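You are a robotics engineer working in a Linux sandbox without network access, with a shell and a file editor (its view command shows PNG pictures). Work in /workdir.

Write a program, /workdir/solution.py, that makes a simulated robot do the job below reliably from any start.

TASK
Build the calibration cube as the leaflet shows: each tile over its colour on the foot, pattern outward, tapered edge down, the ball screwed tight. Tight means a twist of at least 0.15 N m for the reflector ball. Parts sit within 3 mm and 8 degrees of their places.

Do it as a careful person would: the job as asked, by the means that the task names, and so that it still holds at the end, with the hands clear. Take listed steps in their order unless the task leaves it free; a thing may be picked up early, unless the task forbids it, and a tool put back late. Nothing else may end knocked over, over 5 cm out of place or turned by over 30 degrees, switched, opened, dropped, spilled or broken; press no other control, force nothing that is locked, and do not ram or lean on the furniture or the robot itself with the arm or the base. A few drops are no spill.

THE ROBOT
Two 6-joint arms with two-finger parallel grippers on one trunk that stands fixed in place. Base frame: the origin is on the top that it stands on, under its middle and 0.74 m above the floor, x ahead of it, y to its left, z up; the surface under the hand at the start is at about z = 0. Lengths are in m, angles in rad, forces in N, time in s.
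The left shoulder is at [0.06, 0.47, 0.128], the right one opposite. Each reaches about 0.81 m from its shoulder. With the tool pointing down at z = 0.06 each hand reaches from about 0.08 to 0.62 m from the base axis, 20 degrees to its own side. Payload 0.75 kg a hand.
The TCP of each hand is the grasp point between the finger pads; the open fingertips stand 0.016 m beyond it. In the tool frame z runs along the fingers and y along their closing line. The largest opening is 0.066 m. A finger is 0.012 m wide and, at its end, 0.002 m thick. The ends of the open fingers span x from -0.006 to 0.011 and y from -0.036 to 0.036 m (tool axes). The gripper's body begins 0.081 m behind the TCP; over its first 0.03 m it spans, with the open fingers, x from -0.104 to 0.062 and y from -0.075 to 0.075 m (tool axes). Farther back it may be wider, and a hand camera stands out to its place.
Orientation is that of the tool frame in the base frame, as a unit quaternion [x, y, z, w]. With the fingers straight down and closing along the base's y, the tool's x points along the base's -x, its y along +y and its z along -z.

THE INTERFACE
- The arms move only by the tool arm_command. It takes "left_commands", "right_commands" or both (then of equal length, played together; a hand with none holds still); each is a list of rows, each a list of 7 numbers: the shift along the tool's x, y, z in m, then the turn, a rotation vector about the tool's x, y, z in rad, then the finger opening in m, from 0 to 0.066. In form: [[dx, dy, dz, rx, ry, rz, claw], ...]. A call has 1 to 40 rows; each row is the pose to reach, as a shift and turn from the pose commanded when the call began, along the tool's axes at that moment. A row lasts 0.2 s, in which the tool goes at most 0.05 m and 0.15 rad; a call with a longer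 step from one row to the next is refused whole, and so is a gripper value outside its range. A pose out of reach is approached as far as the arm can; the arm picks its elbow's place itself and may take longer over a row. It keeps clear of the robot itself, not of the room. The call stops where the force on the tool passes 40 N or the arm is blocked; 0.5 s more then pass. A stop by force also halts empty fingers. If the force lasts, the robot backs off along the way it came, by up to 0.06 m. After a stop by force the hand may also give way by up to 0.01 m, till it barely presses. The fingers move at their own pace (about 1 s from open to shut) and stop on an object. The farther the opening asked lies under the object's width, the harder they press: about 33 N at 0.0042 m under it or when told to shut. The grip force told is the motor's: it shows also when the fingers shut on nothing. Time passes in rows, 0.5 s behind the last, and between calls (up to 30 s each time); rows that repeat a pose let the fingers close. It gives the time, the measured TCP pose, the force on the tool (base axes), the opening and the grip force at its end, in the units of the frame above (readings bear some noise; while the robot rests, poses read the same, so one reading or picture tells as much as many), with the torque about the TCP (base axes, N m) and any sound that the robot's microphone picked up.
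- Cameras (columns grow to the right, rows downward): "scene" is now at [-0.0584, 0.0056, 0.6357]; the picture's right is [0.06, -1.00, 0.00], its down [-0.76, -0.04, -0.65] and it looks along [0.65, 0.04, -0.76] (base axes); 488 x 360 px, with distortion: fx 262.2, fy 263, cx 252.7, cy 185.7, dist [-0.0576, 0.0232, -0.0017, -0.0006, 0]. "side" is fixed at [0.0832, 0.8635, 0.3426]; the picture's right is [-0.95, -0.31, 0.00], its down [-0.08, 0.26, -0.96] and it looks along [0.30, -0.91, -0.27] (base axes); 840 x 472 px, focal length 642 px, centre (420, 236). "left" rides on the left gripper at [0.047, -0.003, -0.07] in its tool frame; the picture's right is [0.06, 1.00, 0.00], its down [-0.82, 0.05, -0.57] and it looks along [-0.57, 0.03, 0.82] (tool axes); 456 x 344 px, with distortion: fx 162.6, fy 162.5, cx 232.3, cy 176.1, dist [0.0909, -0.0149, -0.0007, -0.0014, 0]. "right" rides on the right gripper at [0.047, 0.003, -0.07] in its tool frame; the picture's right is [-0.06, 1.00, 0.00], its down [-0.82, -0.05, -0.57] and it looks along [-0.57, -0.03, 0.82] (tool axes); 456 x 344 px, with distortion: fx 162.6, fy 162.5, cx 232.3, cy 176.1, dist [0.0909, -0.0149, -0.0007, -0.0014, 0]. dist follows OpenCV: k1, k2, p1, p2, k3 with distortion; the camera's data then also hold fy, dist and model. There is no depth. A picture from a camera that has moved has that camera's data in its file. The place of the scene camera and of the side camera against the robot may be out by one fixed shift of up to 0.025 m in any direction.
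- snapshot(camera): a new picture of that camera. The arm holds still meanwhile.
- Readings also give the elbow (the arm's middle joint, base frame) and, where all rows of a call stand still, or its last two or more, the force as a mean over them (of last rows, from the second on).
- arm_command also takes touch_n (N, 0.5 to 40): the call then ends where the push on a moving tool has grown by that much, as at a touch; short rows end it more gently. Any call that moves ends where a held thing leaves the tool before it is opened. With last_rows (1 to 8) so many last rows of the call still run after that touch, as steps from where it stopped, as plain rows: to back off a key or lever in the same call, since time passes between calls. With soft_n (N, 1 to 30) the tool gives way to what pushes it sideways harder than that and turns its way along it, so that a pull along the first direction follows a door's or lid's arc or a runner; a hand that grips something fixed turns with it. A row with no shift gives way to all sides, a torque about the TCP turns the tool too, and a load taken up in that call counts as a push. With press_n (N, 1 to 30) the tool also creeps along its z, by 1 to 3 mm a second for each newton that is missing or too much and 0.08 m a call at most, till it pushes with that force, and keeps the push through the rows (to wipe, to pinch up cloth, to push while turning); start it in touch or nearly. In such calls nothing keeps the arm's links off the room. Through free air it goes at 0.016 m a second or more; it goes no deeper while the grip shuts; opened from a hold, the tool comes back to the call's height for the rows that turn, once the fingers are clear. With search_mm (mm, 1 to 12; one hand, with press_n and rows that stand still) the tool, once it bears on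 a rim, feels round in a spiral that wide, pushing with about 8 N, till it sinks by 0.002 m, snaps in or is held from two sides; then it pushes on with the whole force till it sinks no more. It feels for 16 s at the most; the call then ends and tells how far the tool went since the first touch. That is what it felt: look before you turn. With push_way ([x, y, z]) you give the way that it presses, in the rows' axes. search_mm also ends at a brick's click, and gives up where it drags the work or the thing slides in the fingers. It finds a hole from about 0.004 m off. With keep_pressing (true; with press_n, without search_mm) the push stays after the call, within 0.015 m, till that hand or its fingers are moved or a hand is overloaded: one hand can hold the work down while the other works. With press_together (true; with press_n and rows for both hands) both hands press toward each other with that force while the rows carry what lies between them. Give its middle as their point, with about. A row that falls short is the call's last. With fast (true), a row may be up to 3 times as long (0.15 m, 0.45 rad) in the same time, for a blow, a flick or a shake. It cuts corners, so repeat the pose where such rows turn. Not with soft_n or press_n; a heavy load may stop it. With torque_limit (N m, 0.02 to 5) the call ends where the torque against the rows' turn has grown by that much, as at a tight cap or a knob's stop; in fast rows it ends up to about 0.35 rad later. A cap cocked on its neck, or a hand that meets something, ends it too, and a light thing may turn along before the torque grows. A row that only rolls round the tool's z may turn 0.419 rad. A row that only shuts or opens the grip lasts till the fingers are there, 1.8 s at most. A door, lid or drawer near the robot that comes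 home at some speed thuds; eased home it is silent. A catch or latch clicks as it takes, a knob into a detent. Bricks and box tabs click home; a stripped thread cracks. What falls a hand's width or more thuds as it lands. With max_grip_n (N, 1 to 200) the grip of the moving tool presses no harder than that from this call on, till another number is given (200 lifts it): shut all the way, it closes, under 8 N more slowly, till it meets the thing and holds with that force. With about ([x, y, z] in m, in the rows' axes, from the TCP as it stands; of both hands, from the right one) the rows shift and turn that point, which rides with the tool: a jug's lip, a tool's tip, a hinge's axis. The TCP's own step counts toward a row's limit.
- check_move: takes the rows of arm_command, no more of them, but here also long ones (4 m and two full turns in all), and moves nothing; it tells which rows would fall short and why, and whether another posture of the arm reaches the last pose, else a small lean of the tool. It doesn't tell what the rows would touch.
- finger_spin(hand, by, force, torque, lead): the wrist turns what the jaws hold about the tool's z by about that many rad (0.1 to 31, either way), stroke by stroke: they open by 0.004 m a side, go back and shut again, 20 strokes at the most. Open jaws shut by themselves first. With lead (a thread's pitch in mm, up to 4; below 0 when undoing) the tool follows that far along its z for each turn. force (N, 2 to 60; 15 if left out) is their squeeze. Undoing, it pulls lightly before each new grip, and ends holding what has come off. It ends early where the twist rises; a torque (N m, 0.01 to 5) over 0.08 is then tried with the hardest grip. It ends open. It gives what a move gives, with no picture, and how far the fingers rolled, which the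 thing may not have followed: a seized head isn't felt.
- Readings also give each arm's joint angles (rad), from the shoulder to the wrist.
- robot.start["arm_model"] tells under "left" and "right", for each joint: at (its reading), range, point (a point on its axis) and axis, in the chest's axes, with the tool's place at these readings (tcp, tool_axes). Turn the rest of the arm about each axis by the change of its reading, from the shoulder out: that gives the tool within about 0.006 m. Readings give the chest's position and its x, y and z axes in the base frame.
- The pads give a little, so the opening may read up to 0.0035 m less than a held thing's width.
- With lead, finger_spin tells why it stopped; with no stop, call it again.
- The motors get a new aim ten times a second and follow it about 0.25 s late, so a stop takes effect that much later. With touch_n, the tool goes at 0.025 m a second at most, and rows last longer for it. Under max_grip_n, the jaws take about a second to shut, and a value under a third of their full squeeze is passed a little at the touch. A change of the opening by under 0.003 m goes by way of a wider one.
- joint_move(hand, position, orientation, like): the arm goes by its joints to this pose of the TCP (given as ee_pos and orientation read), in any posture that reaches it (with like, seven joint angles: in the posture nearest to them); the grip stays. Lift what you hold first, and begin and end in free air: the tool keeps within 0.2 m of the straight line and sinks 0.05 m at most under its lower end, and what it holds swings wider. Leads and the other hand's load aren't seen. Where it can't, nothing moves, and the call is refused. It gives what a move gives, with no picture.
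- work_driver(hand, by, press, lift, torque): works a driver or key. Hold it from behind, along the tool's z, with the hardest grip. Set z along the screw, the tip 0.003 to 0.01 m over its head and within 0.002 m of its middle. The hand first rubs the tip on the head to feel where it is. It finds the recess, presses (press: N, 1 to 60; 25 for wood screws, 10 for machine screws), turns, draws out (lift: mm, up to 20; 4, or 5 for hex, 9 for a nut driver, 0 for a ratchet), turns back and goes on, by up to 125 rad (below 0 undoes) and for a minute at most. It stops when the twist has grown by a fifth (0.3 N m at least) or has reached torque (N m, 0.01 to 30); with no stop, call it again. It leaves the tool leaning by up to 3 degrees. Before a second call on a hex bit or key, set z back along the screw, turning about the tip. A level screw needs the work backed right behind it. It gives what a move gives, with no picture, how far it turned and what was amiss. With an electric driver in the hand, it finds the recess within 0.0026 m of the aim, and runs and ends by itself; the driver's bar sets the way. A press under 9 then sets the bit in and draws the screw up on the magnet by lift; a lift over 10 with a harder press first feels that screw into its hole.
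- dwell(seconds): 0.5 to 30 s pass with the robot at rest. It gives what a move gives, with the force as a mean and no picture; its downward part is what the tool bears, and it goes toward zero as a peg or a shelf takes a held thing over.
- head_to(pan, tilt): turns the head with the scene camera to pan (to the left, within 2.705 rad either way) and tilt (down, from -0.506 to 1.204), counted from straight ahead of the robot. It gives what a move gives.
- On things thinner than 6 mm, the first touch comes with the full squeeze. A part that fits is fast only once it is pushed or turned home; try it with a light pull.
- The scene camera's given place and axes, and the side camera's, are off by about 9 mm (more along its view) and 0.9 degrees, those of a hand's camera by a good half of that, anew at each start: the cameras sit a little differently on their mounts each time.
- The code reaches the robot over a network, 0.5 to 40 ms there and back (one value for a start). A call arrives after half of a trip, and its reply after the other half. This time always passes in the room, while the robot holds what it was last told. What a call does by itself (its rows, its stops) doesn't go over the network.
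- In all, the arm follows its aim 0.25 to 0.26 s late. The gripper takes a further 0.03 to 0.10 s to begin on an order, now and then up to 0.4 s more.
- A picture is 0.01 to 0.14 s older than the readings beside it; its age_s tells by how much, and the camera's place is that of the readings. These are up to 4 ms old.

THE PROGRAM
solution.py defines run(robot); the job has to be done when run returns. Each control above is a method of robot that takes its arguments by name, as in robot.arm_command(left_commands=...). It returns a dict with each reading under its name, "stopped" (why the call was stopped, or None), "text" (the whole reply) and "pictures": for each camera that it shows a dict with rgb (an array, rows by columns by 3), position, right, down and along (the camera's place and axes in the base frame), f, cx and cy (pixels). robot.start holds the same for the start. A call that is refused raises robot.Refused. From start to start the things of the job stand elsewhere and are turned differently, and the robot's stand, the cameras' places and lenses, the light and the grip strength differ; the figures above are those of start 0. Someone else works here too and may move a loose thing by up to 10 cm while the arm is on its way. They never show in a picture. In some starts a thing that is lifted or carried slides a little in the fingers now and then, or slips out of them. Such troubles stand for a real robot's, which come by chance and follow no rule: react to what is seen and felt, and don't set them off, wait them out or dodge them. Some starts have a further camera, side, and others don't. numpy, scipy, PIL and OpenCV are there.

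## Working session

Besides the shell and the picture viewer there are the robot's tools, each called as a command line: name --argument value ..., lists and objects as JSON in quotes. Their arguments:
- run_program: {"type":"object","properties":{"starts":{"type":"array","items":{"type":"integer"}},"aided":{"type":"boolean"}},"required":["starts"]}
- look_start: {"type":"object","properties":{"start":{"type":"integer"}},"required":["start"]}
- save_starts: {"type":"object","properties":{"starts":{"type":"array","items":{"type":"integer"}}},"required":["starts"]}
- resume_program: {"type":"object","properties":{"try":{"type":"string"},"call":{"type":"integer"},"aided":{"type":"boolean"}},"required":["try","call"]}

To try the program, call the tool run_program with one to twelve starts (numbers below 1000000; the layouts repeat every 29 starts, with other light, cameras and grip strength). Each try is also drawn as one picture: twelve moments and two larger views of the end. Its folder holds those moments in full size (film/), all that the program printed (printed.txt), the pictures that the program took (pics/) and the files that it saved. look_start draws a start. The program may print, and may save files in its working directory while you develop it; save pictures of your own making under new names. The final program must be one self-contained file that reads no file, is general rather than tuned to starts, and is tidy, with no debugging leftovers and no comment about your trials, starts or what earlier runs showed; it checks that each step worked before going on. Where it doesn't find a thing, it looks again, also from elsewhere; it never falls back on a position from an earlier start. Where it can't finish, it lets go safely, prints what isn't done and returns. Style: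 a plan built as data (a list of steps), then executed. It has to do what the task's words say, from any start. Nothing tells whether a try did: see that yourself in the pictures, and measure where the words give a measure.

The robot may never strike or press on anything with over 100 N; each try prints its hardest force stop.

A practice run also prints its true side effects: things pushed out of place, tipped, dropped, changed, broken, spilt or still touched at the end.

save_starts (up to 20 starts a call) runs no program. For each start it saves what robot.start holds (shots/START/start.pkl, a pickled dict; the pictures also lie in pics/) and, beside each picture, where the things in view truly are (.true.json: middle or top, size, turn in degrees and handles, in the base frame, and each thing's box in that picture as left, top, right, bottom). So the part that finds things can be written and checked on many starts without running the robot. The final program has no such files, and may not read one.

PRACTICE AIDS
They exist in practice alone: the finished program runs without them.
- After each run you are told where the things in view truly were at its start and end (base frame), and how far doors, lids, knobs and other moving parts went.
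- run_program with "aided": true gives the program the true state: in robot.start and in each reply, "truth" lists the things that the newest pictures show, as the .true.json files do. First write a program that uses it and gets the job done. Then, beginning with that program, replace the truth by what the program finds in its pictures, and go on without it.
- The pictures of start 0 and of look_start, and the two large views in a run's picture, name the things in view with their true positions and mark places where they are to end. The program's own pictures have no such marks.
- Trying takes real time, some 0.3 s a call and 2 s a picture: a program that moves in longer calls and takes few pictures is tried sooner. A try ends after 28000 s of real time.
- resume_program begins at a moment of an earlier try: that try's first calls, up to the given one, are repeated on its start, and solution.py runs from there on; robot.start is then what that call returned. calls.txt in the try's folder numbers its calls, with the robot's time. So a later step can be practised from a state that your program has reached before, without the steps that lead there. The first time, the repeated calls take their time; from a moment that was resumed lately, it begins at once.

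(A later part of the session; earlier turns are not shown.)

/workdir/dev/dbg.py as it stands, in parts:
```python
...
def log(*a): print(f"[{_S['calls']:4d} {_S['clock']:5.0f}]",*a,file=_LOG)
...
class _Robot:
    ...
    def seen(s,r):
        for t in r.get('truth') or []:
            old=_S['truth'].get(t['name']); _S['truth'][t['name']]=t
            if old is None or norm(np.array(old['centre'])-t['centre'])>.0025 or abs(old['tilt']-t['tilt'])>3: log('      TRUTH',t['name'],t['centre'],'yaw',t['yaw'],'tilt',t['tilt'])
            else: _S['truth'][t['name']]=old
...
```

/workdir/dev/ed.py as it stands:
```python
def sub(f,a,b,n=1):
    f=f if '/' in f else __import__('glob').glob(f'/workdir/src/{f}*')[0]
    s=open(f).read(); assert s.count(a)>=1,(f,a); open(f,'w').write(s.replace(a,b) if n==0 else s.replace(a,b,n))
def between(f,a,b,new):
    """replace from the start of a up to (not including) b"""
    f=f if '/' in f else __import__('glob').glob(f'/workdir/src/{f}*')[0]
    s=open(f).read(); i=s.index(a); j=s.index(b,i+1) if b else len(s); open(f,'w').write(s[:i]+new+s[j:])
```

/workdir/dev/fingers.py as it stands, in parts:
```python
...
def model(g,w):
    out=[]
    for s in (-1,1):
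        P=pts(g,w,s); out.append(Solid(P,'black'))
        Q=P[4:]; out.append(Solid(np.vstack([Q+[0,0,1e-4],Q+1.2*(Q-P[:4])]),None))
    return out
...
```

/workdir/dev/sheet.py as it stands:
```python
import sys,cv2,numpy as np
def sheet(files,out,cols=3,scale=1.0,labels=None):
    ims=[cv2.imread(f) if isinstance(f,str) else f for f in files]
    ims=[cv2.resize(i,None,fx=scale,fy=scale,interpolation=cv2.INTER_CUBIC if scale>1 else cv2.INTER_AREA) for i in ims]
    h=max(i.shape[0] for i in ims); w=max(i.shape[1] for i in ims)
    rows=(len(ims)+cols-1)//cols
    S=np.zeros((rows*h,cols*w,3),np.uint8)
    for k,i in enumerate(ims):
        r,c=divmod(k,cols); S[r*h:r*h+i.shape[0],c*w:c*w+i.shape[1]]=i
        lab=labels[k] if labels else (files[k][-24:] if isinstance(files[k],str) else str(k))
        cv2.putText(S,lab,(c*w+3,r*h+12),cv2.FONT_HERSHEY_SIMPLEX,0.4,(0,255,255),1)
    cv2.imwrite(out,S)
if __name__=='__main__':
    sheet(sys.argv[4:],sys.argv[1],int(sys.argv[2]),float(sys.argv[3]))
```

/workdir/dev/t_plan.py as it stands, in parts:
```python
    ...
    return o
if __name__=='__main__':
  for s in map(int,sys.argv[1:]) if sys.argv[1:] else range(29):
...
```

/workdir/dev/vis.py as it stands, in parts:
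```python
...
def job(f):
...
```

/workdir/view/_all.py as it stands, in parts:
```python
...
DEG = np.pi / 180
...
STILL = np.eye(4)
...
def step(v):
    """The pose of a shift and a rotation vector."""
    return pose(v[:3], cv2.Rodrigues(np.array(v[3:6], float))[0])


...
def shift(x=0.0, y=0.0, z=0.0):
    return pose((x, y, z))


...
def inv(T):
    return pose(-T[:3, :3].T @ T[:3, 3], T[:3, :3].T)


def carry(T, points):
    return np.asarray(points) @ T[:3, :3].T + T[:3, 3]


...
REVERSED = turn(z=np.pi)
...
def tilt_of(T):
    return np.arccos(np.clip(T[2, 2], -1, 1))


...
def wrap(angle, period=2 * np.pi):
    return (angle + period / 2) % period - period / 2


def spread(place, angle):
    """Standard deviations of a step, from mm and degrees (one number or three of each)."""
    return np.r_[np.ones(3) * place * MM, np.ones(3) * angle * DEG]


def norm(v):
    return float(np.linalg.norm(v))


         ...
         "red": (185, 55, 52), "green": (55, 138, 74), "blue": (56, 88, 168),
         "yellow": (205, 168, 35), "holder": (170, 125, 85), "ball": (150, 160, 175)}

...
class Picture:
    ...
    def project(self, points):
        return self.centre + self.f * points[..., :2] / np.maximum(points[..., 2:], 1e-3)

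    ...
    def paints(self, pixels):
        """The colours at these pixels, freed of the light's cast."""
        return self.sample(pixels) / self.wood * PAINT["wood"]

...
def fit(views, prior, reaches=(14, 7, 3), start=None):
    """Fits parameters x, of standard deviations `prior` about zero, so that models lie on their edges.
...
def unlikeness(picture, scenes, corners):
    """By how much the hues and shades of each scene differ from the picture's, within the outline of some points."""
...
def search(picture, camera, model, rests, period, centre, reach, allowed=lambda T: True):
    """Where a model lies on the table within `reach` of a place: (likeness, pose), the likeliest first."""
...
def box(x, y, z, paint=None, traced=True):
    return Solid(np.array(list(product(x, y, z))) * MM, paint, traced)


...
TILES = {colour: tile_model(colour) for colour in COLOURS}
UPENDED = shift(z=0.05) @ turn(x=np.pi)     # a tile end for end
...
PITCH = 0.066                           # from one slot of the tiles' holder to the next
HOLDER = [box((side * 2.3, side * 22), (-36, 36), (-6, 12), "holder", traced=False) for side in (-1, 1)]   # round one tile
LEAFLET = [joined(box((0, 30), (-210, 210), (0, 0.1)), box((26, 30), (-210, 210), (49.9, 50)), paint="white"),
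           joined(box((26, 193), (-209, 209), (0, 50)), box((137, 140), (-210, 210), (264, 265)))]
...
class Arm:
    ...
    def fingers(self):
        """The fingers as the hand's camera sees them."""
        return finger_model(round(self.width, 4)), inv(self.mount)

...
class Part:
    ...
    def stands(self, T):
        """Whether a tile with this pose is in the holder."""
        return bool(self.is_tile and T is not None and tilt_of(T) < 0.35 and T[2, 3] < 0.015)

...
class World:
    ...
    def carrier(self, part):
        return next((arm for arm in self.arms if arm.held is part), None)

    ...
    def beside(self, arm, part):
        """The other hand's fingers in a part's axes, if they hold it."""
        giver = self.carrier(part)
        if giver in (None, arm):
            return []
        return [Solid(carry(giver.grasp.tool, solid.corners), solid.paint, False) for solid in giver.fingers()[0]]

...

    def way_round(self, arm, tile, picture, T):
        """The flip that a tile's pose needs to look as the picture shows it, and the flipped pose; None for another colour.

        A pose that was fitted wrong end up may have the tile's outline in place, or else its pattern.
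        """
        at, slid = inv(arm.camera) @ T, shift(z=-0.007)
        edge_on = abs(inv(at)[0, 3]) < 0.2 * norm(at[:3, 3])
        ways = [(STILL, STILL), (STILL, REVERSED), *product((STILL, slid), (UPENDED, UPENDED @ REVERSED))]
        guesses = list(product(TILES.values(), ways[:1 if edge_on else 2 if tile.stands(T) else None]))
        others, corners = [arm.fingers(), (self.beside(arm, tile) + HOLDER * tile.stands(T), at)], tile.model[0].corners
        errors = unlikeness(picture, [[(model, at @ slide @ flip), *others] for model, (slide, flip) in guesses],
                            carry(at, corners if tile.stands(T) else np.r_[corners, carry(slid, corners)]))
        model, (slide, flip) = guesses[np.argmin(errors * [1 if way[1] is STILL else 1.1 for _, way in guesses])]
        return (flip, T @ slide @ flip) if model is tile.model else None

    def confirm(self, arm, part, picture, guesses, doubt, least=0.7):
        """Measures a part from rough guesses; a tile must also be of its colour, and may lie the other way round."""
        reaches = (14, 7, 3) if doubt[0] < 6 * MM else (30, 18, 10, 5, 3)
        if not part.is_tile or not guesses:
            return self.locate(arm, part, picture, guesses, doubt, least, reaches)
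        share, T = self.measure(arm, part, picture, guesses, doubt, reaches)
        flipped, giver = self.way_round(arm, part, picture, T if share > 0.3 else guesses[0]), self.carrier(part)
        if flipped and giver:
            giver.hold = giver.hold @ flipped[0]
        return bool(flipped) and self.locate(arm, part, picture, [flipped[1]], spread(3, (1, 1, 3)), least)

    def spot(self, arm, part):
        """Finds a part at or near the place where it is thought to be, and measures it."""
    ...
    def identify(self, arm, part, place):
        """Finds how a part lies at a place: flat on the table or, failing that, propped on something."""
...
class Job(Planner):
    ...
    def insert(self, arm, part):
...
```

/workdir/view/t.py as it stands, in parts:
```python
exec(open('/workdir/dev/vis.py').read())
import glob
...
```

View /workdir/view/b.png

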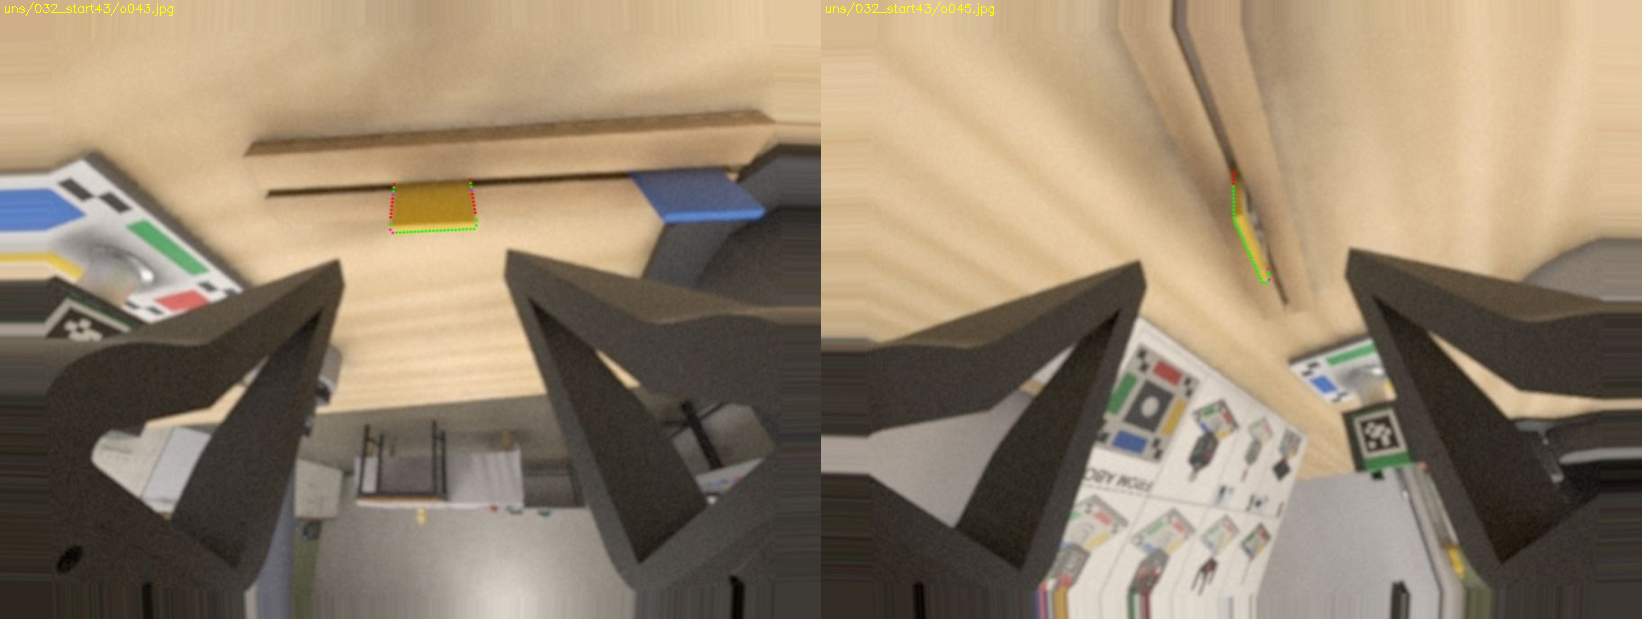

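```bash
cd /workdir && awk '/===== 7/{p=1} /===== 8/{p=0} p' runs/032_start44/log.txt | cut -c1-200 | head -75
```

```text
[ 213   517] ===== 7 set the ball on the rod
[ 213   517]   choose ball left  cost 1 [  0.    1.   22.1 116.4 116.4 -20.5] lean 20 slant 20
[ 214   521]   travel left [ 87.   9. 109.  -9.  42.  20.]
[ 215   521]      measure s085 ball 1 1.0 [ 3.2 -1.4 -0.6 -1.  -0.4  2.2] mid [127.1   5.8  18.5] tilt 1
[ 217   525]      measure s086 ball 1 1.0 [ 0.4  0.1  0.9 -0.6 -0.2  0.1] mid [127.4   6.1  19.4] tilt 2
[ 219   529]      measure s087 ball 1 0.96 [ 0.1 -0.3 -0.2 -0.3 -0.1 -0.1] mid [127.5   5.9  19.2] tilt 2
[ 220   533]   settle [-1.   1.  -0.5 -0.1 -0.2 -0.3]
[ 221   534]   take ball F [-0.7, 3.1, 0.7] Mz -0.05 w 20.5
[ 222   538]       TRUTH reflector ball [0.121, 0.01, 0.037] yaw 100.0 tilt 1
[ 223   540]       TRUTH reflector ball [0.121, 0.013, 0.06] yaw 100.0 tilt 2
[ 224   540]      measure s088 ball 27 0.95 [ 0.1 -0.2 -0.1 -0.5 -0.2  0. ] mid [129.4   9.6  60.2] tilt 1
[ 224   540]   check_hold True [  0.    0.2  22.9 116.3 116.3 -20.8]
[ 225   543]       TRUTH reflector ball [0.239, -0.018, 0.185] yaw 79.0 tilt 2
[ 225   543]   travel left [ 68.  20.  73.   6.  68. -22.]
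[ 226   543]      fit s089 106/109 57/66 76/76 [ 0.8  0.2  0.2 -0.2  0.2 -0. ] [-0.   0.2 -0.3 -0.2 -0.  -0.1] [ 0.5 -0.  -0.5  0.  -0.2 -0. ]
[ 227   547]       TRUTH reflector ball [0.238, -0.024, 0.176] yaw 79.0 tilt 2
[ 228   547]      fit s090 82/85 53/66 82/82 [-0.1 -0.4  0.1  0.1  0.1  0.1] [ 0.   0.3 -0.1 -0.2  0.  -0.1] [ 0.   0.  -0.   0.  -0.1 -0. ]
[ 228   547]   bring 18.0  seen [ 0.5 -0.4 19.7 -0.1  0.3  0.1] F [0.7, 0.1, 1.6] Mz -0.03 w 20.5
[ 229   552]       TRUTH reflector ball [0.238, -0.022, 0.156] yaw 78.0 tilt 0
[ 230   552]      fit s091 90/93 47/61 92/92 [-0.2  0.  -0.2  0.  -0.   0. ] [-0.1 -0.1  0.1 -0.2 -0.  -0. ] [ 0.6 -0.  -0.1 -0.   0.  -0. ]
[ 230   552]   bring 5.0  seen [-0.   1.7 -0.2  0.4  0.2  0.1] F [-0.6, 2.0, -3.3] Mz 0.01 w 20.2
[ 231   557]       TRUTH cube frame [0.237, -0.019, 0.088] yaw 0.0 tilt 0
[ 231   557]       TRUTH red marker tile [0.212, -0.019, 0.091] yaw -90.0 tilt 0
[ 231   557]       TRUTH green marker tile [0.237, -0.044, 0.091] yaw 0.0 tilt 0
[ 231   557]       TRUTH blue marker tile [0.262, -0.019, 0.091] yaw 90.0 tilt 0
[ 231   557]       TRUTH yellow marker tile [0.237, 0.006, 0.091] yaw -180.0 tilt 0
[ 231   557]       TRUTH cube lid [0.237, -0.018, 0.122] yaw 90.0 tilt 0
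[ 231   557]       TRUTH reflector ball [0.237, -0.025, 0.162] yaw 77.0 tilt 2
[ 231   557]       TRUTH target foot [0.237, -0.019, 0.069] yaw -90.0 tilt 0
[ 232   557]      fit s092 57/61 48/62 95/96 [-2.6  0.8  1.2  0.  -0.1  0.2] [-0.1 -0.   0.  -0.4  0.   0. ] [ 0.1 -0.   0.  -0.   0.  -0. ]
[ 232   557]   bring 5.0  seen [-0.  -4.7  5.4 -0.3 -0.  -0.4] F [-1.2, 2.0, -1.3] Mz 0.03 w 20.2
[ 233   562]       TRUTH reflector ball [0.237, -0.022, 0.158] yaw 77.0 tilt 1
[ 234   562]      fit s093 81/86 47/62 92/92 [-0.2 -0.  -0.2 -0.   0.  -0. ] [-0.1 -0.2  0.1 -0.2  0.1 -0.1] [-0. -0.  0. -0.  0. -0.]
[ 234   562]   bring 5.0  seen [-0.2 -1.1  1.3  0.4 -0.  -0.4] F [1.2, -1.5, -0.5] Mz 0.02 w 20.2
[ 236   566]      fit s094 63/70 51/63 96/96 [-0.1 -0.3  0.2  0.1  0.1  0.1] [-0.1 -0.1  0.1 -0.2  0.   0. ] [ 0.1  0.  -0.1 -0.   0.  -0. ]
[ 236   566]   bring -3.0 guided seen [ 0.1 -2.2  1.4 -0.8 -0.2  0.1] F [2.3, -4.1, 5.5] Mz -0.04 w 20.2
[ 237   568]       TRUTH reflector ball [0.191, -0.299, 0.024] yaw 99.0 tilt 54
[ 237   568]    !! arm_command None ['heard: thud']
[ 238   572]       TRUTH reflector ball [0.2, -0.343, 0.012] yaw -86.0 tilt 86
[ 240   575]   travel left [ 57.  -7. 106.  17.  56. -38.]
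[ 241   575]      fit s095 185/186 3/34 31/31 [ 0.3  0.2  0.5 -0.   0.1 -0.1] [-0.1 -0.2  0.4  0.2 -0.1 -0.1] [-0.3  0.  -0.   0.  -0.1  0. ]
[ 241   575]      fit s095 185/186 7/26 31/31 [ 0.4  0.2  0.5 -0.   0.1 -0.1] [-0.1 -0.2  0.4  0.2 -0.1 -0.1] [ -2.6   0.4 -13.1  -0.1  -1.2  -0. ]
[ 242   581]   travel left [ 96.  29.  57. -32.  97.  95.]
[ 243   581]      fit s096 188/188 2/38 31/31 [-0.5 -1.1 -1.1  0.3 -0.1 -0.3] [ 0.  -0.2  0.1  0.2 -0.   0.3] [ 0.  -0.1  1.3  0.   0.   0. ]
[ 243   581]      fit s096 188/188 9/28 31/31 [-0.7 -1.1 -1.2  0.3 -0.1 -0.3] [ 0.  -0.2  0.1  0.2 -0.   0.3] [  0.2  -3.  -12.    1.4   0.2  -0.6]
[ 243   581]      measure s096 ball 14 0
[ 243   581]   is_seated ball False
[ 243   581] recover
[ 245   587] ===== 7 set the ball on the rod
[ 248   593]      fit s097 97/97 [ 0.4  1.6 -0.2  0.1 -0.8 -0. ]
[ 248   593]   find_foot [241.8 -23.2   0.    0.    0.    0. ]
[ 248   593]   candidates ball [ 203.1 -345.8   12.3]t85 [ 201.4 -341.9   19. ]t0 [ 437.5 -356.4   12.3]t85 [-10.5 381.   12.3]t85
[ 249   607]   travel right [ 67. -27. 140. -14.  72. 109.]
[ 250   607]   candidates ball [ 205.8 -346.5   12.3]t85 [ 205.5 -342.    19. ]t0
[ 250   607]      measure s098 ball 2 0.83 [ 0.3 -1.8 -0.7 -0.   0.3  2. ] mid [ 206.  -347.7   11.5] tilt 85
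[ 250   607]   identify True
[ 250   607]   choose ball right  cost 14 [-10.1   0.   19.8   0.  120.   -0. ] lean 60 slant 25
[ 251   612]   travel right [ 28.  -4. 127.  11.  81.  17.]
[ 252   612]      measure s099 ball 1 0.82 [ 0.8  0.9  2.1  0.  -0.1  0.5] mid [ 206.8 -346.7   13.6] tilt 85
[ 254   616]      measure s100 ball 1 0.81 [ 0.2 -0.3 -1.3  0.   0.   0.1] mid [ 206.9 -347.    12.4] tilt 85
[ 256   620]      measure s101 ball 1 0.9 [-0.1  0.1  0.3 -0.   0.   0. ] mid [ 206.9 -346.8   12.7] tilt 85
[ 257   624]   settle [ 0.3 -0.9 -0.6 -0.1 -0.2  0. ]
[ 258   625]   take ball F [1.2, 1.4, -0.2] Mz 0.0 w 20.2
[ 259   629]       TRUTH reflector ball [0.198, -0.345, 0.035] yaw -83.0 tilt 87
[ 260   630]       TRUTH reflector ball [0.193, -0.347, 0.066] yaw -83.0 tilt 87
[ 261   630]      measure s102 ball 27 0.7 [ 0.1  0.5 -3.   0.  -0.2  0.3] mid [ 200.5 -351.2   63.3] tilt 86
[ 261   630]   check_hold True [-13.6  -0.6  20.    0.2 120.1   0.4]
[ 262   637]       TRUTH reflector ball [0.239, -0.023, 0.18] yaw 14.0 tilt 8
[ 262   637]   travel right [  46.   13.  101.   67.   66. -106.]
[ 263   637]      fit s103 0/0 24/61 77/77 [ 0.7 -1.1 -1.2  0.2  0.2 -0.2] [-0.1  0.  -0.  -0.  -0.  -0.1] [-0.  -0.2  0.4 -0.   0.   0. ]
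[ 263   637]      fit s103 0/0 24/60 77/77 [ 0.8 -1.2 -1.3  0.1  0.2 -0.2] [-0.   0.  -0.  -0.  -0.  -0.1] [ 0.  -0.2  0.3 -0.1  0.3  0.1]
[ 264   642]       TRUTH reflector ball [0.236, -0.019, 0.17] yaw 14.0 tilt 7
[ 265   642]      fit s104 0/0 23/61 100/100 [-0.9  0.1  0.3 -0.   0.2 -0. ] [ 0.  -0.  -0.1  0.1  0.1 -0.1] [-0. -0. -0. -0.  0.  0.]
[ 265   642]      fit s104 0/0 23/60 99/99 [-1.4  0.1  0.5 -0.   0.4 -0. ] [ 0.  -0.  -0.   0.   0.  -0.1] [ 0.1 -0.  -0.1 -0.1  0.3  0.1]
[ 265   642]   TROUBLE in bring the ball is not seen in the fingers
```

```bash
cd /workdir && grep -n -B14 "no longer seen" runs/032_start43/log.txt | cut -c1-200 | head -24; echo; grep -n -B12 "does not get to" runs/032_start41/log.txt | cut -c1-200 | head -24
```

```text
580-[ 301  1047]      measure s120 blue tile 27 0.93 [ 0.8 -0.5  1.4 -0.3 -0.3 -0.5] mid [ 148.1 -347.9   86.9] tilt 3
581-[ 301  1047]   check_hold True [-12.3   0.   41.4 169.1  -0.   61.6]
582-[ 302  1055]       TRUTH blue marker tile [0.211, 0.024, 0.17] yaw 89.0 tilt 2
583-[ 302  1055]   travel right [ 89.  30.  62. -41.  88. -89.]
584-[ 303  1055]      fit s121 105/105 67/83 27/36 [-0.3  0.4 -0.3 -0.4  0.3 -0.2] [ 0.  -0.1  0.4  0.1  0.  -0. ] [ 0.2  0.  -1.7 -0.  -1.2  0.1]
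585-[ 304  1060]       TRUTH blue marker tile [0.213, 0.028, 0.159] yaw 89.0 tilt 2
586-[ 305  1060]      fit s122 98/98 64/80 37/46 [-0.2 -0.7 -0.5 -0.4  0.1  0. ] [ 0.  -0.1  0.5  0.1  0.1 -0.1] [-0.1  0.1  0.1 -0.5 -0.2 -0.2]
587-[ 305  1060]   bring 75.0  seen [-0.7 -1.2 68.4 -1.5  0.3 -0.6] F [0.1, -5.0, -1.2] Mz -0.02 w 42.1
588-[ 306  1064]       TRUTH blue marker tile [0.214, 0.029, 0.138] yaw 90.0 tilt 1
589-[ 307  1064]      fit s123 79/79 61/81 36/51 [-0.3 -0.8 -0.3 -0.1  0.2 -0.2] [0.1 0.1 0.6 0.2 0.  0. ] [ 0.  -0.2  0.1  0.7  0.1  0.3]
590-[ 307  1064]   bring 55.0  seen [ 0.2  0.5 47.6 -0.3 -0.2  0.3] F [-0.2, 3.5, -0.2] Mz -0.09 w 42.1
591-[ 308  1068]       TRUTH blue marker tile [0.213, 0.028, 0.132] yaw 90.0 tilt 0
592-[ 309  1068]      fit s124 74/74 60/76 30/52 [-0.3 -0.3 -0.1 -0.1  0.1 -0.1] [-0.1 -0.  -0.   0.   0.   0.2] [ 0.1 -0.1 -0.3  0.4  0.   0.2]
593-[ 309  1068]      fit s124 74/74 60/78 29/52 [-0.4 -0.4 -0.1 -0.1  0.1 -0.1] [-0.1  0.   0.  -0.  -0.   0.2] [ 0.1 -0.2 -0.3  1.  -0.1  0.4]
594:[ 309  1068]   TROUBLE in bring the frame is no longer seen in its seat
--
600-[ 313  1075]   travel right [ 89.  30.  63. -42.  87. -88.]
601-[ 314  1075]      fit s126 114/114 65/81 28/41 [-0.4 -0.4 -0.2 -0.1 -0.  -0.2] [ 0.  -0.1  0.5  0.1  0.  -0.7] [0.1 0.  0.  0.1 0.1 0.1]
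602-[ 315  1080]       TRUTH blue marker tile [0.213, 0.027, 0.165] yaw 89.0 tilt 1
603-[ 316  1080]      fit s127 105/105 67/81 30/42 [ 0.1 -0.4 -0.2 -0.1  0.  -0.2] [-0.  -0.2  0.6  0.   0.  -0.8] [ 0.   0.1 -0.  -0.5  0.1 -0.3]
604-[ 316  1080]   bring 75.0  seen [-0.8 -0.8 74.1 -0.5 -0.5  0.3] F [0.7, 2.8, 0.6] Mz -0.02 w 42.1
605-[ 317  1084]       TRUTH blue marker tile [0.213, 0.028, 0.151] yaw 89.0 tilt 0
606-[ 318  1084]      fit s128 87/87 64/83 38/51 [ 0.  -0.8 -0.1 -0.2  0.1 -0. ] [-0.  -0.1  0.5  0.1 -0.1 -0.9] [ 0.   0.  -0.2 -0.1 -0.1 -0. ]
607-[ 318  1084]   bring 55.0  seen [-1.2  0.8 60.1  0.4  0.1  0.1] F [-1.0, -2.0, 0.4] Mz -0.05 w 42.1

382-[ 309   737]   follow_ball 135.9 foot [345.   35.6   0.    0.    0.    0.2]
383-[ 310   742]   settle [-0.4  0.7  0.4  0.1 -0.  -0.1]
384-[ 313   746]   roll 3.0 J6 -1.488 lag -12 z 155.6 F [1.4, -2.4, 0.6] Mz 0.01 w 20.2
385-[ 315   750]   roll -3.0 J6 1.496 lag 4 z 153.4 F [-3.2, 3.7, -1.6] Mz 0.01 w 36.2
386-[ 316   750]      fit s117 251/253 70/71 65/65 [ 0.3  0.2 -0.2  0.1  0.1  0.1] [-0.  -0.   0.1 -0.  -0.   0.2] [-0.   0.  -0.5 -0.   0.1  0.3]
387-[ 316   750]   follow_ball 135.4 foot [345.1  35.7   0.    0.    0.    0.2]
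388-[ 318   759]   settle [ 0.6 -0.3 -0.3  0.  -0.1  0.1]
389-[ 321   763]       TRUTH reflector ball [0.338, 0.028, 0.153] yaw -51.0 tilt 0
390-[ 321   763]   roll 3.0 J6 -1.488 lag -12 z 155.9 F [-3.1, 3.2, 0.8] Mz -0.01 w 20.2
391-[ 323   766]   roll -3.0 J6 1.494 lag 6 z 151.6 F [2.1, -3.8, 2.2] Mz -0.01 w 36.2
392-[ 324   766]      fit s118 255/255 70/72 68/68 [-0.2  0.1 -0.   0.1 -0.  -0. ] [-0.1 -0.   0.1  0.1 -0.   0.3] [-0.1  0.1 -0.5  0.1  0.1  0.4]
393-[ 324   766]   follow_ball 135.0 foot [345.   35.8   0.    0.    0.    0.2]
394:[ 328   785]   TROUBLE in settle the left hand does not get to its place
```

```bash
cd /workdir && for f in runs/02[3-6]_start*/log.txt runs/032_start*/log.txt; do echo $f; awk '/=====.*set the ball/{p=1} /=====.*screw/{p=0} p' $f | grep "  bring [5-]\|is_seated" | sed 's/.*bring//; s/Mz.*//; s/.*is_seated/   SEATED/' | cut -c1-90 | head -9; done 2>/dev/null | awk '/^runs/{h=$0;next} {if(h)print h; h=""; print}' | head -150
```

```text
runs/024_start10/log.txt
 5.0  seen [-0.1  2.   2.1  1.2  0.4 -0.2] F [1.4, -2.0, 0.7] 
 5.0  seen [ 0.2 -0.2  4.1  0.1  0.1  0.1] F [1.8, -3.9, 0.9] 
 -3.0 guided seen [-0.1  1.  -0.8  0.4  0.3 -0.1] F [1.6, -3.3, 6.3] 
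runs/024_start11/log.txt
 5.0  seen [ 0.1 -0.1  1.7 -0.5  0.2  0.3] F [0.4, 0.4, -0.7] 
 -3.0 guided seen [-0.  -1.5  0.5 -0.7 -0.1 -0. ] F [2.6, -4.6, 5.4] 
runs/024_start12/log.txt
 5.0  seen [0.9 0.2 3.3 0.  0.2 0.1] F [-0.6, 1.9, -2.0] 
 5.0  seen [ 0.7 -0.4  4.  -0.1 -0.2  0.2] F [2.5, -1.6, 0.6] 
 5.0  seen [ 0.2 -0.1  4.9 -0.2  0.   0.2] F [-0.5, 1.0, -1.2] 
 -3.0 guided seen [ 0.3 -0.1  1.2  0.1 -0.1  0.3] F [-0.6, -0.1, 2.7] 
runs/024_start13/log.txt
 5.0  seen [ 0.3 -0.7  4.3 -0.3 -0.3 -0.1] F [0.7, 0.0, 0.1] 
 -3.0 guided seen [-0.4  0.7 -0.2 -0.1  0.2 -0.2] F [0.3, -1.3, 5.9] 
runs/024_start14/log.txt
 5.0  seen [ 0.6  0.1  1.3  0.4 -0.   0.1] F [0.4, -0.6, 0.1] 
 -3.0 guided seen [ 1.2  0.2  0.2 -0.1 -0.4 -0.1] F [-1.2, 4.4, 4.5] 
runs/024_start8/log.txt
 5.0  seen [ 0.3  0.2  0.6  0.3 -0.1  0.2] F [2.5, -5.3, -0.3] 
 -3.0 guided seen [-0.2  0.6 -0.4  0.3  0.2  0. ] F [-0.5, -0.1, 7.7] 
runs/026_start11/log.txt
 5.0  seen [-0.1 -1.1  0.6  0.2 -0.   0.1] F [-0.2, -1.4, -1.2] 
 5.0  seen [-0.   0.4  7.9 -0.1 -0.3  0.1] F [2.9, -4.3, 2.0] 
 -3.0 guided seen [-0.2 -1.2  0.5 -0.7 -0.4 -0.1] F [0.5, -1.7, 2.6] 
   SEATED ball True
runs/026_start12/log.txt
 5.0  seen [-0.3 -0.1  1.3  0.7  0.3 -0. ] F [0.9, -2.2, 1.1] 
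 -3.0 guided seen [-0.2  0.4 -0.3 -0.1  0.2 -0.1] F [-1.0, -0.1, 2.6] 
   SEATED ball True
runs/026_start15/log.txt
 5.0  seen [-0.1  1.9  2.4  0.1  0.3 -0.4] F [-1.9, 3.4, -0.3] 
 5.0  seen [-0.1  0.   3.1 -0.1  0.2 -0.1] F [0.1, -0.6, -0.2] 
 -3.0 guided seen [-0.2  0.1  1.1 -0.2  0.2 -0.2] F [0.2, 1.7, 2.6] 
   SEATED ball True
runs/026_start9/log.txt
 5.0  seen [-0.4  0.6  4.5  0.7 -0.2 -0.1] F [0.5, 1.5, 0.2] 
 -3.0 guided seen [ 1.   2.2 -0.1  0.2 -0.   0.1] F [0.2, 4.1, 8.4] 
   SEATED ball True
runs/032_start40/log.txt
 5.0  seen [-0.2  0.3  0.4  0.3  0.2  0.1] F [-1.1, 2.2, -2.4] 
 -3.0 guided seen [-0.1  0.1  0.1 -0.3 -0.1  0.1] F [-0.9, 0.1, -0.7] 
   SEATED ball True
runs/032_start41/log.txt
 5.0  seen [ 1.5  0.8  4.7  0.2 -0.  -0.1] F [-1.7, 2.4, -1.2] 
 5.0  seen [ 1.  -0.6  7.  -0.2 -0.  -0.2] F [-1.2, 2.5, -1.6] 
 5.0  seen [-0.  -0.9  6.2 -0.2  0.  -0. ] F [1.8, -2.5, 0.2] 
 -3.0 guided seen [-0.2  0.5 -0.1 -0.2 -0.2  0.2] F [-4.3, 5.7, -3.1] 
   SEATED ball True
runs/032_start44/log.txt
 5.0  seen [-0.   1.7 -0.2  0.4  0.2  0.1] F [-0.6, 2.0, -3.3] 
 5.0  seen [-0.  -4.7  5.4 -0.3 -0.  -0.4] F [-1.2, 2.0, -1.3] 
 5.0  seen [-0.2 -1.1  1.3  0.4 -0.  -0.4] F [1.2, -1.5, -0.5] 
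 -3.0 guided seen [ 0.1 -2.2  1.4 -0.8 -0.2  0.1] F [2.3, -4.1, 5.5] 
   SEATED ball False
 5.0  seen [-1.1  0.2  4.6 -0.1  0.2  0.1] F [-0.2, 4.0, 1.6] 
 5.0  seen [-0.1  0.   3.9 -0.1  0.2  0.2] F [-0.1, 0.8, 0.7] 
 -3.0 guided seen [ 0.3  0.3 -0.9 -0.  -0.3  0.2] F [-0.5, 2.7, 3.5] 
   SEATED ball True
runs/032_start46/log.txt
 5.0  seen [-1.   0.3  2.2  0.4  0.3 -0.3] F [-0.9, 2.2, -0.8] 
 5.0  seen [-0.8 -0.6  2.3  0.1  0.3  0.1] F [0.3, -1.0, 0.3] 
 5.0  seen [ 2.  -1.8  5.9 -0.8 -0.2 -0. ] F [0.9, -2.2, 0.4] 
 -3.0 guided seen [-0.6  0.5 -0.5 -0.4 -0.2  0.3] F [-2.5, 3.5, -1.8] 
   SEATED ball True
```

```bash
cd /workdir && python3 dev/sheet.py view/b.png 2 0.9 runs/032_start43/o124.jpg runs/032_start44/o094.jpg runs/032_start44/o104.jpg runs/032_start41/o118.jpg; sed -n 394,410p runs/032_start41/log.txt | cut -c1-180; grep -h "settle \[" runs/032*/log.txt | wc -l
```

```text
[ 328   785]   TROUBLE in settle the left hand does not get to its place
[ 328   785] recover
[ 330   789] ===== 8 screw the ball tight
[ 331   790]   travel left [ 57.  39.  36.   2. 107.  86.]
[ 332   790]      fit s119 211/211 38/38 50/50 [-0.2  0.1  0.   0.   0.  -0.2] [-0.  -0.  -0.   0.   0.1  0.3] [-0.1  0.   1.1 -0.  -0.   0.1]
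[ 332   790]   follow_ball 136.1 foot [345.   35.8   0.    0.    0.    0.1]
[ 334   795]      fit s120 225/226 42/42 53/53 [ 0.1  0.1  0.1 -0.1 -0.1  0. ] [-0.  -0.  -0.  -0.   0.1  0.3] [-0.1  0.1 -0.3  0.  -0.  -0.1]
[ 334   795]   follow_ball 135.7 foot [344.9  35.5   0.    0.    0.    0.1]
[ 336   804]   settle [ 0.9  0.4 -1.4  0.1 -0.2  0.3]
[ 339   808]   roll 3.0 J6 -1.493 lag -8 z 157.2 F [2.9, -2.3, 0.7] Mz 0.03 w 20.0
[ 341   812]   roll -3.0 J6 1.497 lag 2 z 156.3 F [-3.2, 3.9, -2.1] Mz 0.0 w 36.0
[ 342   812]      fit s121 246/249 62/64 66/66 [0.4 0.  0.2 0.1 0.  0.1] [-0.  -0.   0.2  0.   0.   0.3] [-0.1  0.  -1.1  0.   0.1  0.5]
[ 342   812]   follow_ball 134.6 foot [344.9  35.7   0.    0.    0.    0.2]
[ 344   821]   settle [ 0.4  0.6  0.4  0.  -0.1 -0.2]
[ 347   825]   roll 3.0 J6 -1.489 lag -10 z 154.0 F [0.8, -1.1, 0.7] Mz 0.01 w 20.0
[ 349   828]   roll -3.0 J6 1.496 lag 5 z 155.1 F [-2.8, 3.7, -1.4] Mz 0.01 w 36.0
[ 350   828]      fit s122 250/251 58/64 65/65 [ 0.1 -0.1 -0.1  0.   0.  -0. ] [-0.  -0.   0.1 -0.  -0.   0.3] [-0.   0.1 -0.6  0.   0.   0.1]
94
```

View /workdir/view/b.png

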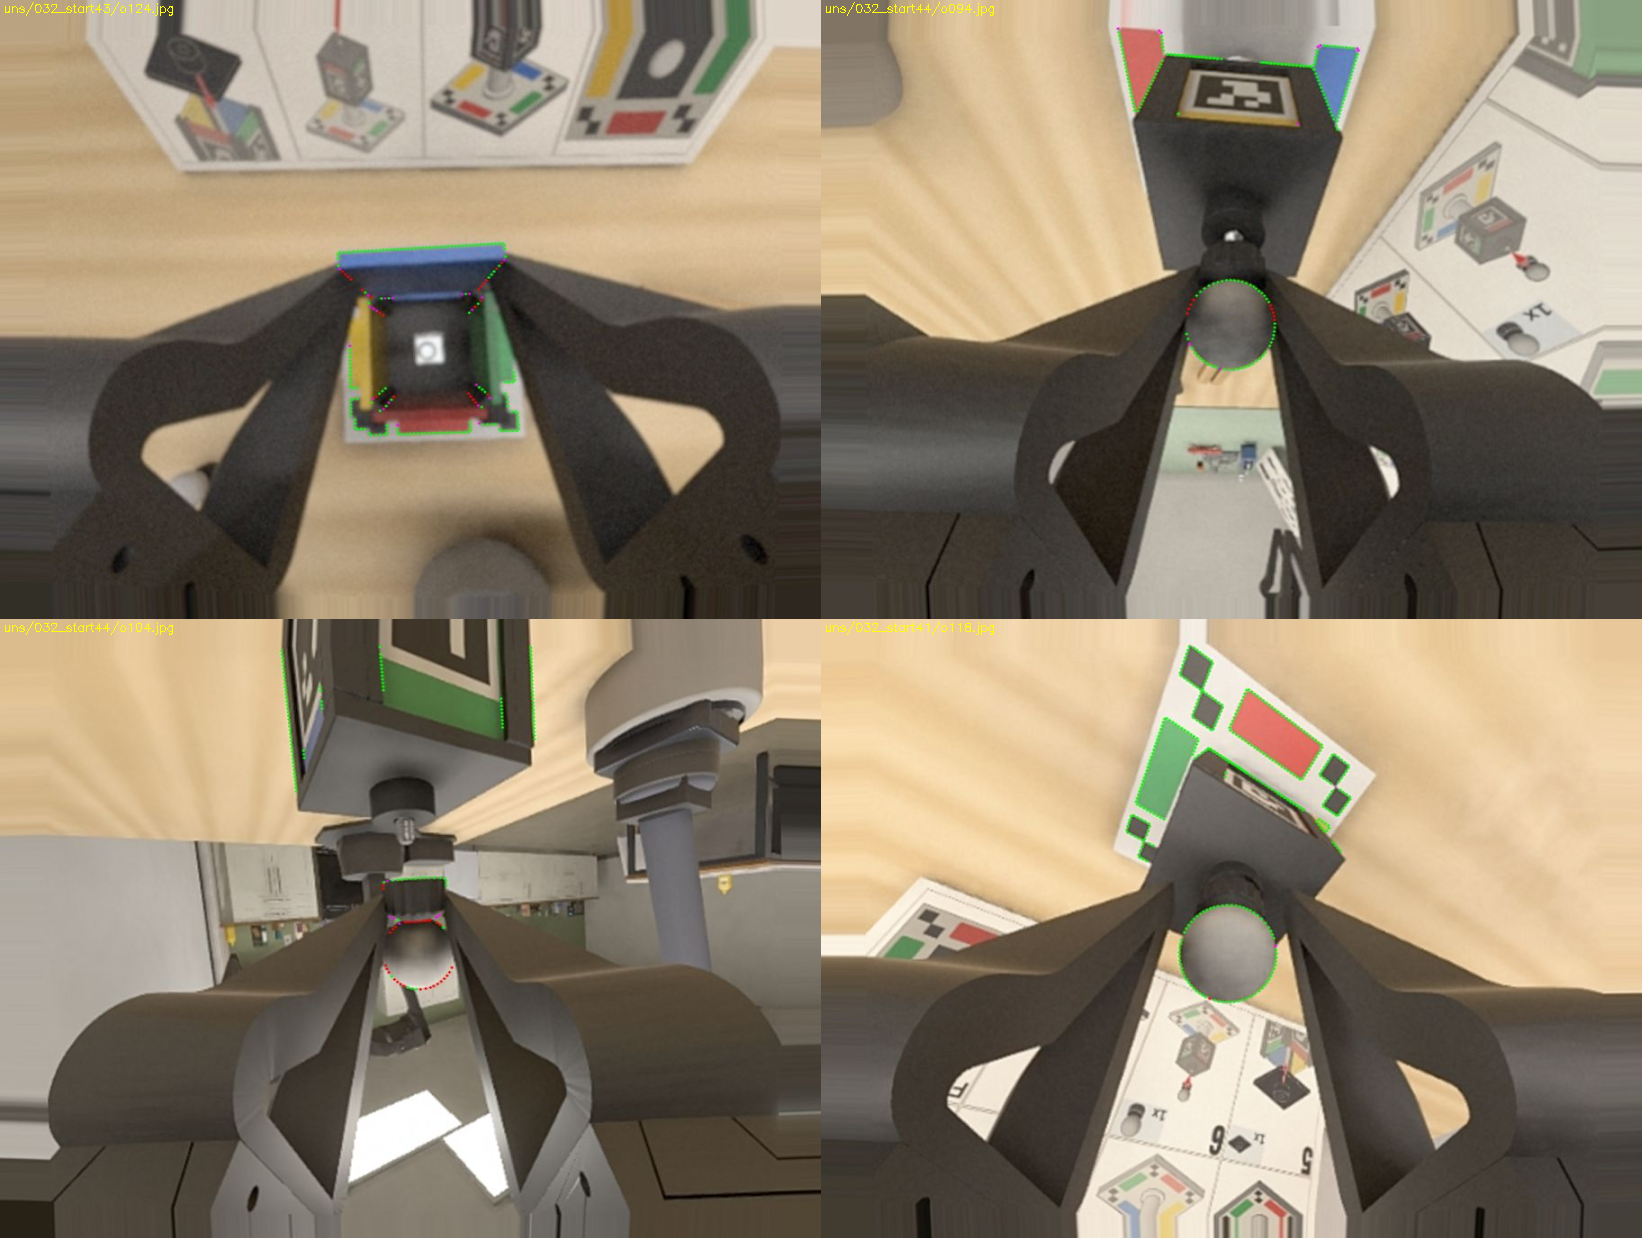

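```bash
cd /workdir && cat > dev/t_tiles.py <<'E'
# re-runs spot / identify on all logged tile pictures
exec(open('/workdir/dev/vis.py').read())
import re, multiprocessing as mp
def cases():
    for f in sorted(glob.glob('runs/02[6-9]_*/log.txt')+glob.glob('runs/03*_*/log.txt')):
        L=open(f).read().split('\n'); seen=set()
        for i,l in enumerate(L):
            m=re.search(r'measure (s\d+) (\w+ tile) \d+ ([\d.]+)',l)
            if m and m[1] not in seen:
                seen.add(m[1]); call=l[:6]; same=[x for x in L[max(i-3,0):i+14] if x[:6]==call]
                if not any('way_round' in x for x in same): continue
                ident=[x for x in same if ' identify' in x]
                place=None
                if ident:
                    c=[re.search(r'candidates \w+ tile \[([^\]]*)\]',x) for x in same]; c=[x for x in c if x]
                    if not c: continue
                    place=np.array(c[0][1].split(),float)/1000
                yield f[:-7]+m[1]+'.pkl',m[2],place
def one(c):
    f,name,place=c
    try: J=job(f)
    except Exception as e: return None
    part=J.parts[name]; held=J.carrier(part) is not None; t0=time.time()
    if place is None and part.pose is None: return None
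    ok=J.spot(J.arm,part) if place is None else J.identify(J.arm,part,place)
    t=[t for t in J.truth or [] if t['name']==name.replace(' ',' marker ')]
    if not t: return f,name,'notinview',place is not None,bool(ok),0,0,0
    t=t[0]; kind='held' if held else 'stand' if t['tilt']<8 and t['centre'][2]<.04 else 'fallen'
    if not ok: return f,name,kind,place is not None,False,0,0,0
    T=part.pose; d=norm(carry(T,part.middle)-t['centre'])*1000
    return f,name,kind,place is not None,True,round(d),round(tilt_of(T)/DEG-t['tilt']),round(wrap(np.arctan2(-T[0,1],T[1,1])-(t['yaw']-90)*DEG)/DEG)
if __name__=='__main__':
    cv2.setNumThreads(1)
    with mp.Pool(os.cpu_count()) as p: R=[r for r in p.map(one,list(cases()),1) if r]
    pickle.dump(R,open(sys.argv[1],'wb'))
    from collections import Counter
    bad=lambda r:r[4] and (r[2]=='notinview' or r[5]>20 or abs(r[6])>12 or (r[2]=='stand' and abs(r[7])>15))
    print(Counter((r[2],'ident' if r[3] else 'spot','WRONG' if bad(r) else 'ok' if r[4] else 'miss') for r in R))
    if len(sys.argv)>2:
        for r in R:
            if bad(r) or (not r[4] and r[2]!='notinview'): print(r[0][5:],*r[1:])
E
nproc; time OMP_NUM_THREADS=1 OPENBLAS_NUM_THREADS=1 python3 dev/t_tiles.py view/r0.pkl
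```

```text
2
Counter({('stand', 'spot', 'ok'): 48, ('stand', 'spot', 'miss'): 21, ('stand', 'ident', 'ok'): 18, ('fallen', 'ident', 'WRONG'): 10, ('stand', 'spot', 'WRONG'): 3, ('fallen', 'ident', 'miss'): 2, ('fallen', 'spot', 'ok'): 2, ('held', 'spot', 'ok'): 2, ('stand', 'ident', 'WRONG'): 1, ('fallen', 'ident', 'ok'): 1, ('fallen', 'spot', 'WRONG'): 1})
real	0m52.977s
user	1m35.688s
sys	0m0.812s
```

```bash
cd /workdir && python3 - <<'E'
import sys; sys.path.insert(0,'dev')
from ed import *
between('60','    def way_round(','    def confirm(','''    def way_round(self, arm, tile, picture, T):
        """The flip that a tile's pose needs to look as the picture shows it, and the flipped pose; None for another colour.

        A pose that was fitted wrong end up may have the tile's outline in place, or else its pattern.
        """
        at = inv(arm.camera) @ T
        others = [arm.fingers(), (self.beside(arm, tile) + HOLDER * tile.stands(T), at)]

        def merit(way):
            slide, flip = way
            result = fit(lambda x: [(picture, [(tile.model, at @ slide @ flip @ step(x)), *others], 1)], spread(1, 0.5), (7, 3))
            return 2 * result.agreeing[0] - result.expected[0] + 12 * (flip is STILL)

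        ways = [(STILL, STILL), (STILL, REVERSED), *product((STILL, shift(z=-0.007)), (UPENDED, UPENDED @ REVERSED))]
        edge_on = abs(inv(at)[0, 3]) < 0.2 * norm(at[:3, 3])
        slide, flip = max(ways[:1 if edge_on else 2 if tile.stands(T) else None], key=merit)
        errors = unlikeness(picture, [[(model, at @ slide @ flip), *others] for model in TILES.values()],
                            carry(at @ slide, tile.model[0].corners))
        return (flip, T @ slide @ flip) if list(TILES.values())[errors.argmin()] is tile.model else None

''')
sub('30','''HOLDER = [box((side * 2.3, side * 22), (-36, 36), (-6, 12), "holder", traced=False) for side in (-1, 1)]   # round one tile
''','''HOLDER = [box((side * 2.3, side * 22), (-36, 36), z, paint, traced=False)       # round one tile
          for side in (-1, 1) for z, paint in (((-6, 11.9), "holder"), ((11.9, 12), "holder's top"))]
''')
sub('20','''"holder": (170, 125, 85), "ball": (150, 160, 175)}''','''"holder": (170, 125, 85), "holder's top": (190, 152, 105),
         "ball": (150, 160, 175)}''')
E
cat > view/t2.py <<'E'
exec(open('/workdir/dev/vis.py').read())
# colour of the holder's top, normalised, in hand pictures
import re
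out=[]
for f in sorted(glob.glob('runs/026_*/log.txt')+glob.glob('runs/032_*/log.txt')):
    L=open(f).read(); m=re.search(r'measure (s\d+) red tile',L)
    J=job(f[:-7]+m[1]+'.pkl'); T=J.parts['red tile'].pose
    pts=np.array([(x,y,.012) for x in (-.012,.012) for y in (-.033,.033)])
    px=J.pic.project(carry(inv(J.arm.camera)@T,pts)); print(f[5:16],np.median(J.pic.paints(px[None])[0],0))
E
python3 view/t2.py; time OMP_NUM_THREADS=1 OPENBLAS_NUM_THREADS=1 python3 dev/t_tiles.py view/r1.pkl v
```

```text
026_start11 [168.684 136.146  89.914]
026_start12 [183.428 146.953  95.21 ]
026_start15 [154.867 124.73   83.235]
026_start9/ [134.009 106.308  72.929]
032_start40 [185.589 148.576  96.306]
032_start41 [182.79  145.694  92.114]
032_start43 [147.462 117.273  80.142]
032_start44 [139.283 111.826  75.547]
032_start45 [179.539 143.369  95.678]
032_start46 [132.613 104.292  70.621]
Counter({('stand', 'spot', 'ok'): 71, ('stand', 'ident', 'ok'): 19, ('fallen', 'ident', 'WRONG'): 7, ('fallen', 'ident', 'miss'): 5, ('fallen', 'spot', 'ok'): 2, ('held', 'spot', 'ok'): 2, ('stand', 'spot', 'miss'): 1, ('fallen', 'ident', 'ok'): 1, ('fallen', 'spot', 'WRONG'): 1})
026_start9/s056.pkl yellow tile stand False False 0 0 0
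028_start16/s047.pkl red tile fallen True False 0 0 0
028_start17/s026.pkl green tile fallen True True 25 27 -87
028_start17/s028.pkl green tile fallen True True 24 26 -88
028_start17/s030.pkl green tile fallen True True 24 27 -88
028_start17/s059.pkl yellow tile fallen True False 0 0 0
028_start17/s060.pkl yellow tile fallen True True 52 0 129
028_start17/s062.pkl yellow tile fallen True False 0 0 0
028_start17/s063.pkl yellow tile fallen True True 51 0 -51
028_start17/s065.pkl yellow tile fallen True False 0 0 0
028_start17/s066.pkl yellow tile fallen True True 52 0 -51
028_start17/s067.pkl yellow tile fallen False True 46 0 -51
028_start17/s069.pkl yellow tile fallen True False 0 0 0
028_start17/s070.pkl yellow tile fallen True True 51 0 129
real	0m44.049s
user	1m25.761s
sys	0m0.616s
```

```bash
cd /workdir && grep -h "s056" runs/026_start9/log.txt | cut -c1-160; python3 dev/sheet.py view/a.png 3 1.3 runs/026_start9/s056.jpg runs/028_start16/s047.jpg runs/028_start17/s026.jpg runs/028_start17/s059.jpg runs/028_start17/s060.jpg runs/028_start17/s067.jpg
```

```text
[ 135   345]      measure s056 yellow tile 1 0.51 [ 3.6  0.8  1.2  0.9 -0.1  6. ] mid [ 257.3 -265.6   33.4] tilt 1
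[ 135   345]      measure s056 yellow tile 1 0.51 [-0.   0.2  0.   0.4  0.1  0.2] mid [ 257.3 -265.6   33.4] tilt 1
[ 135   345]      measure s056 yellow tile 1 0.83 [ 5.6 -2.4  1.3  0.6  0.2 -0.9] mid [ 255.8 -265.9   33.4] tilt 1
[ 135   345]      measure s056 yellow tile 1 0.53 [1.2 0.7 0.  0.8 0.2 4.5] mid [ 257.1 -265.6   33.5] tilt 1
```

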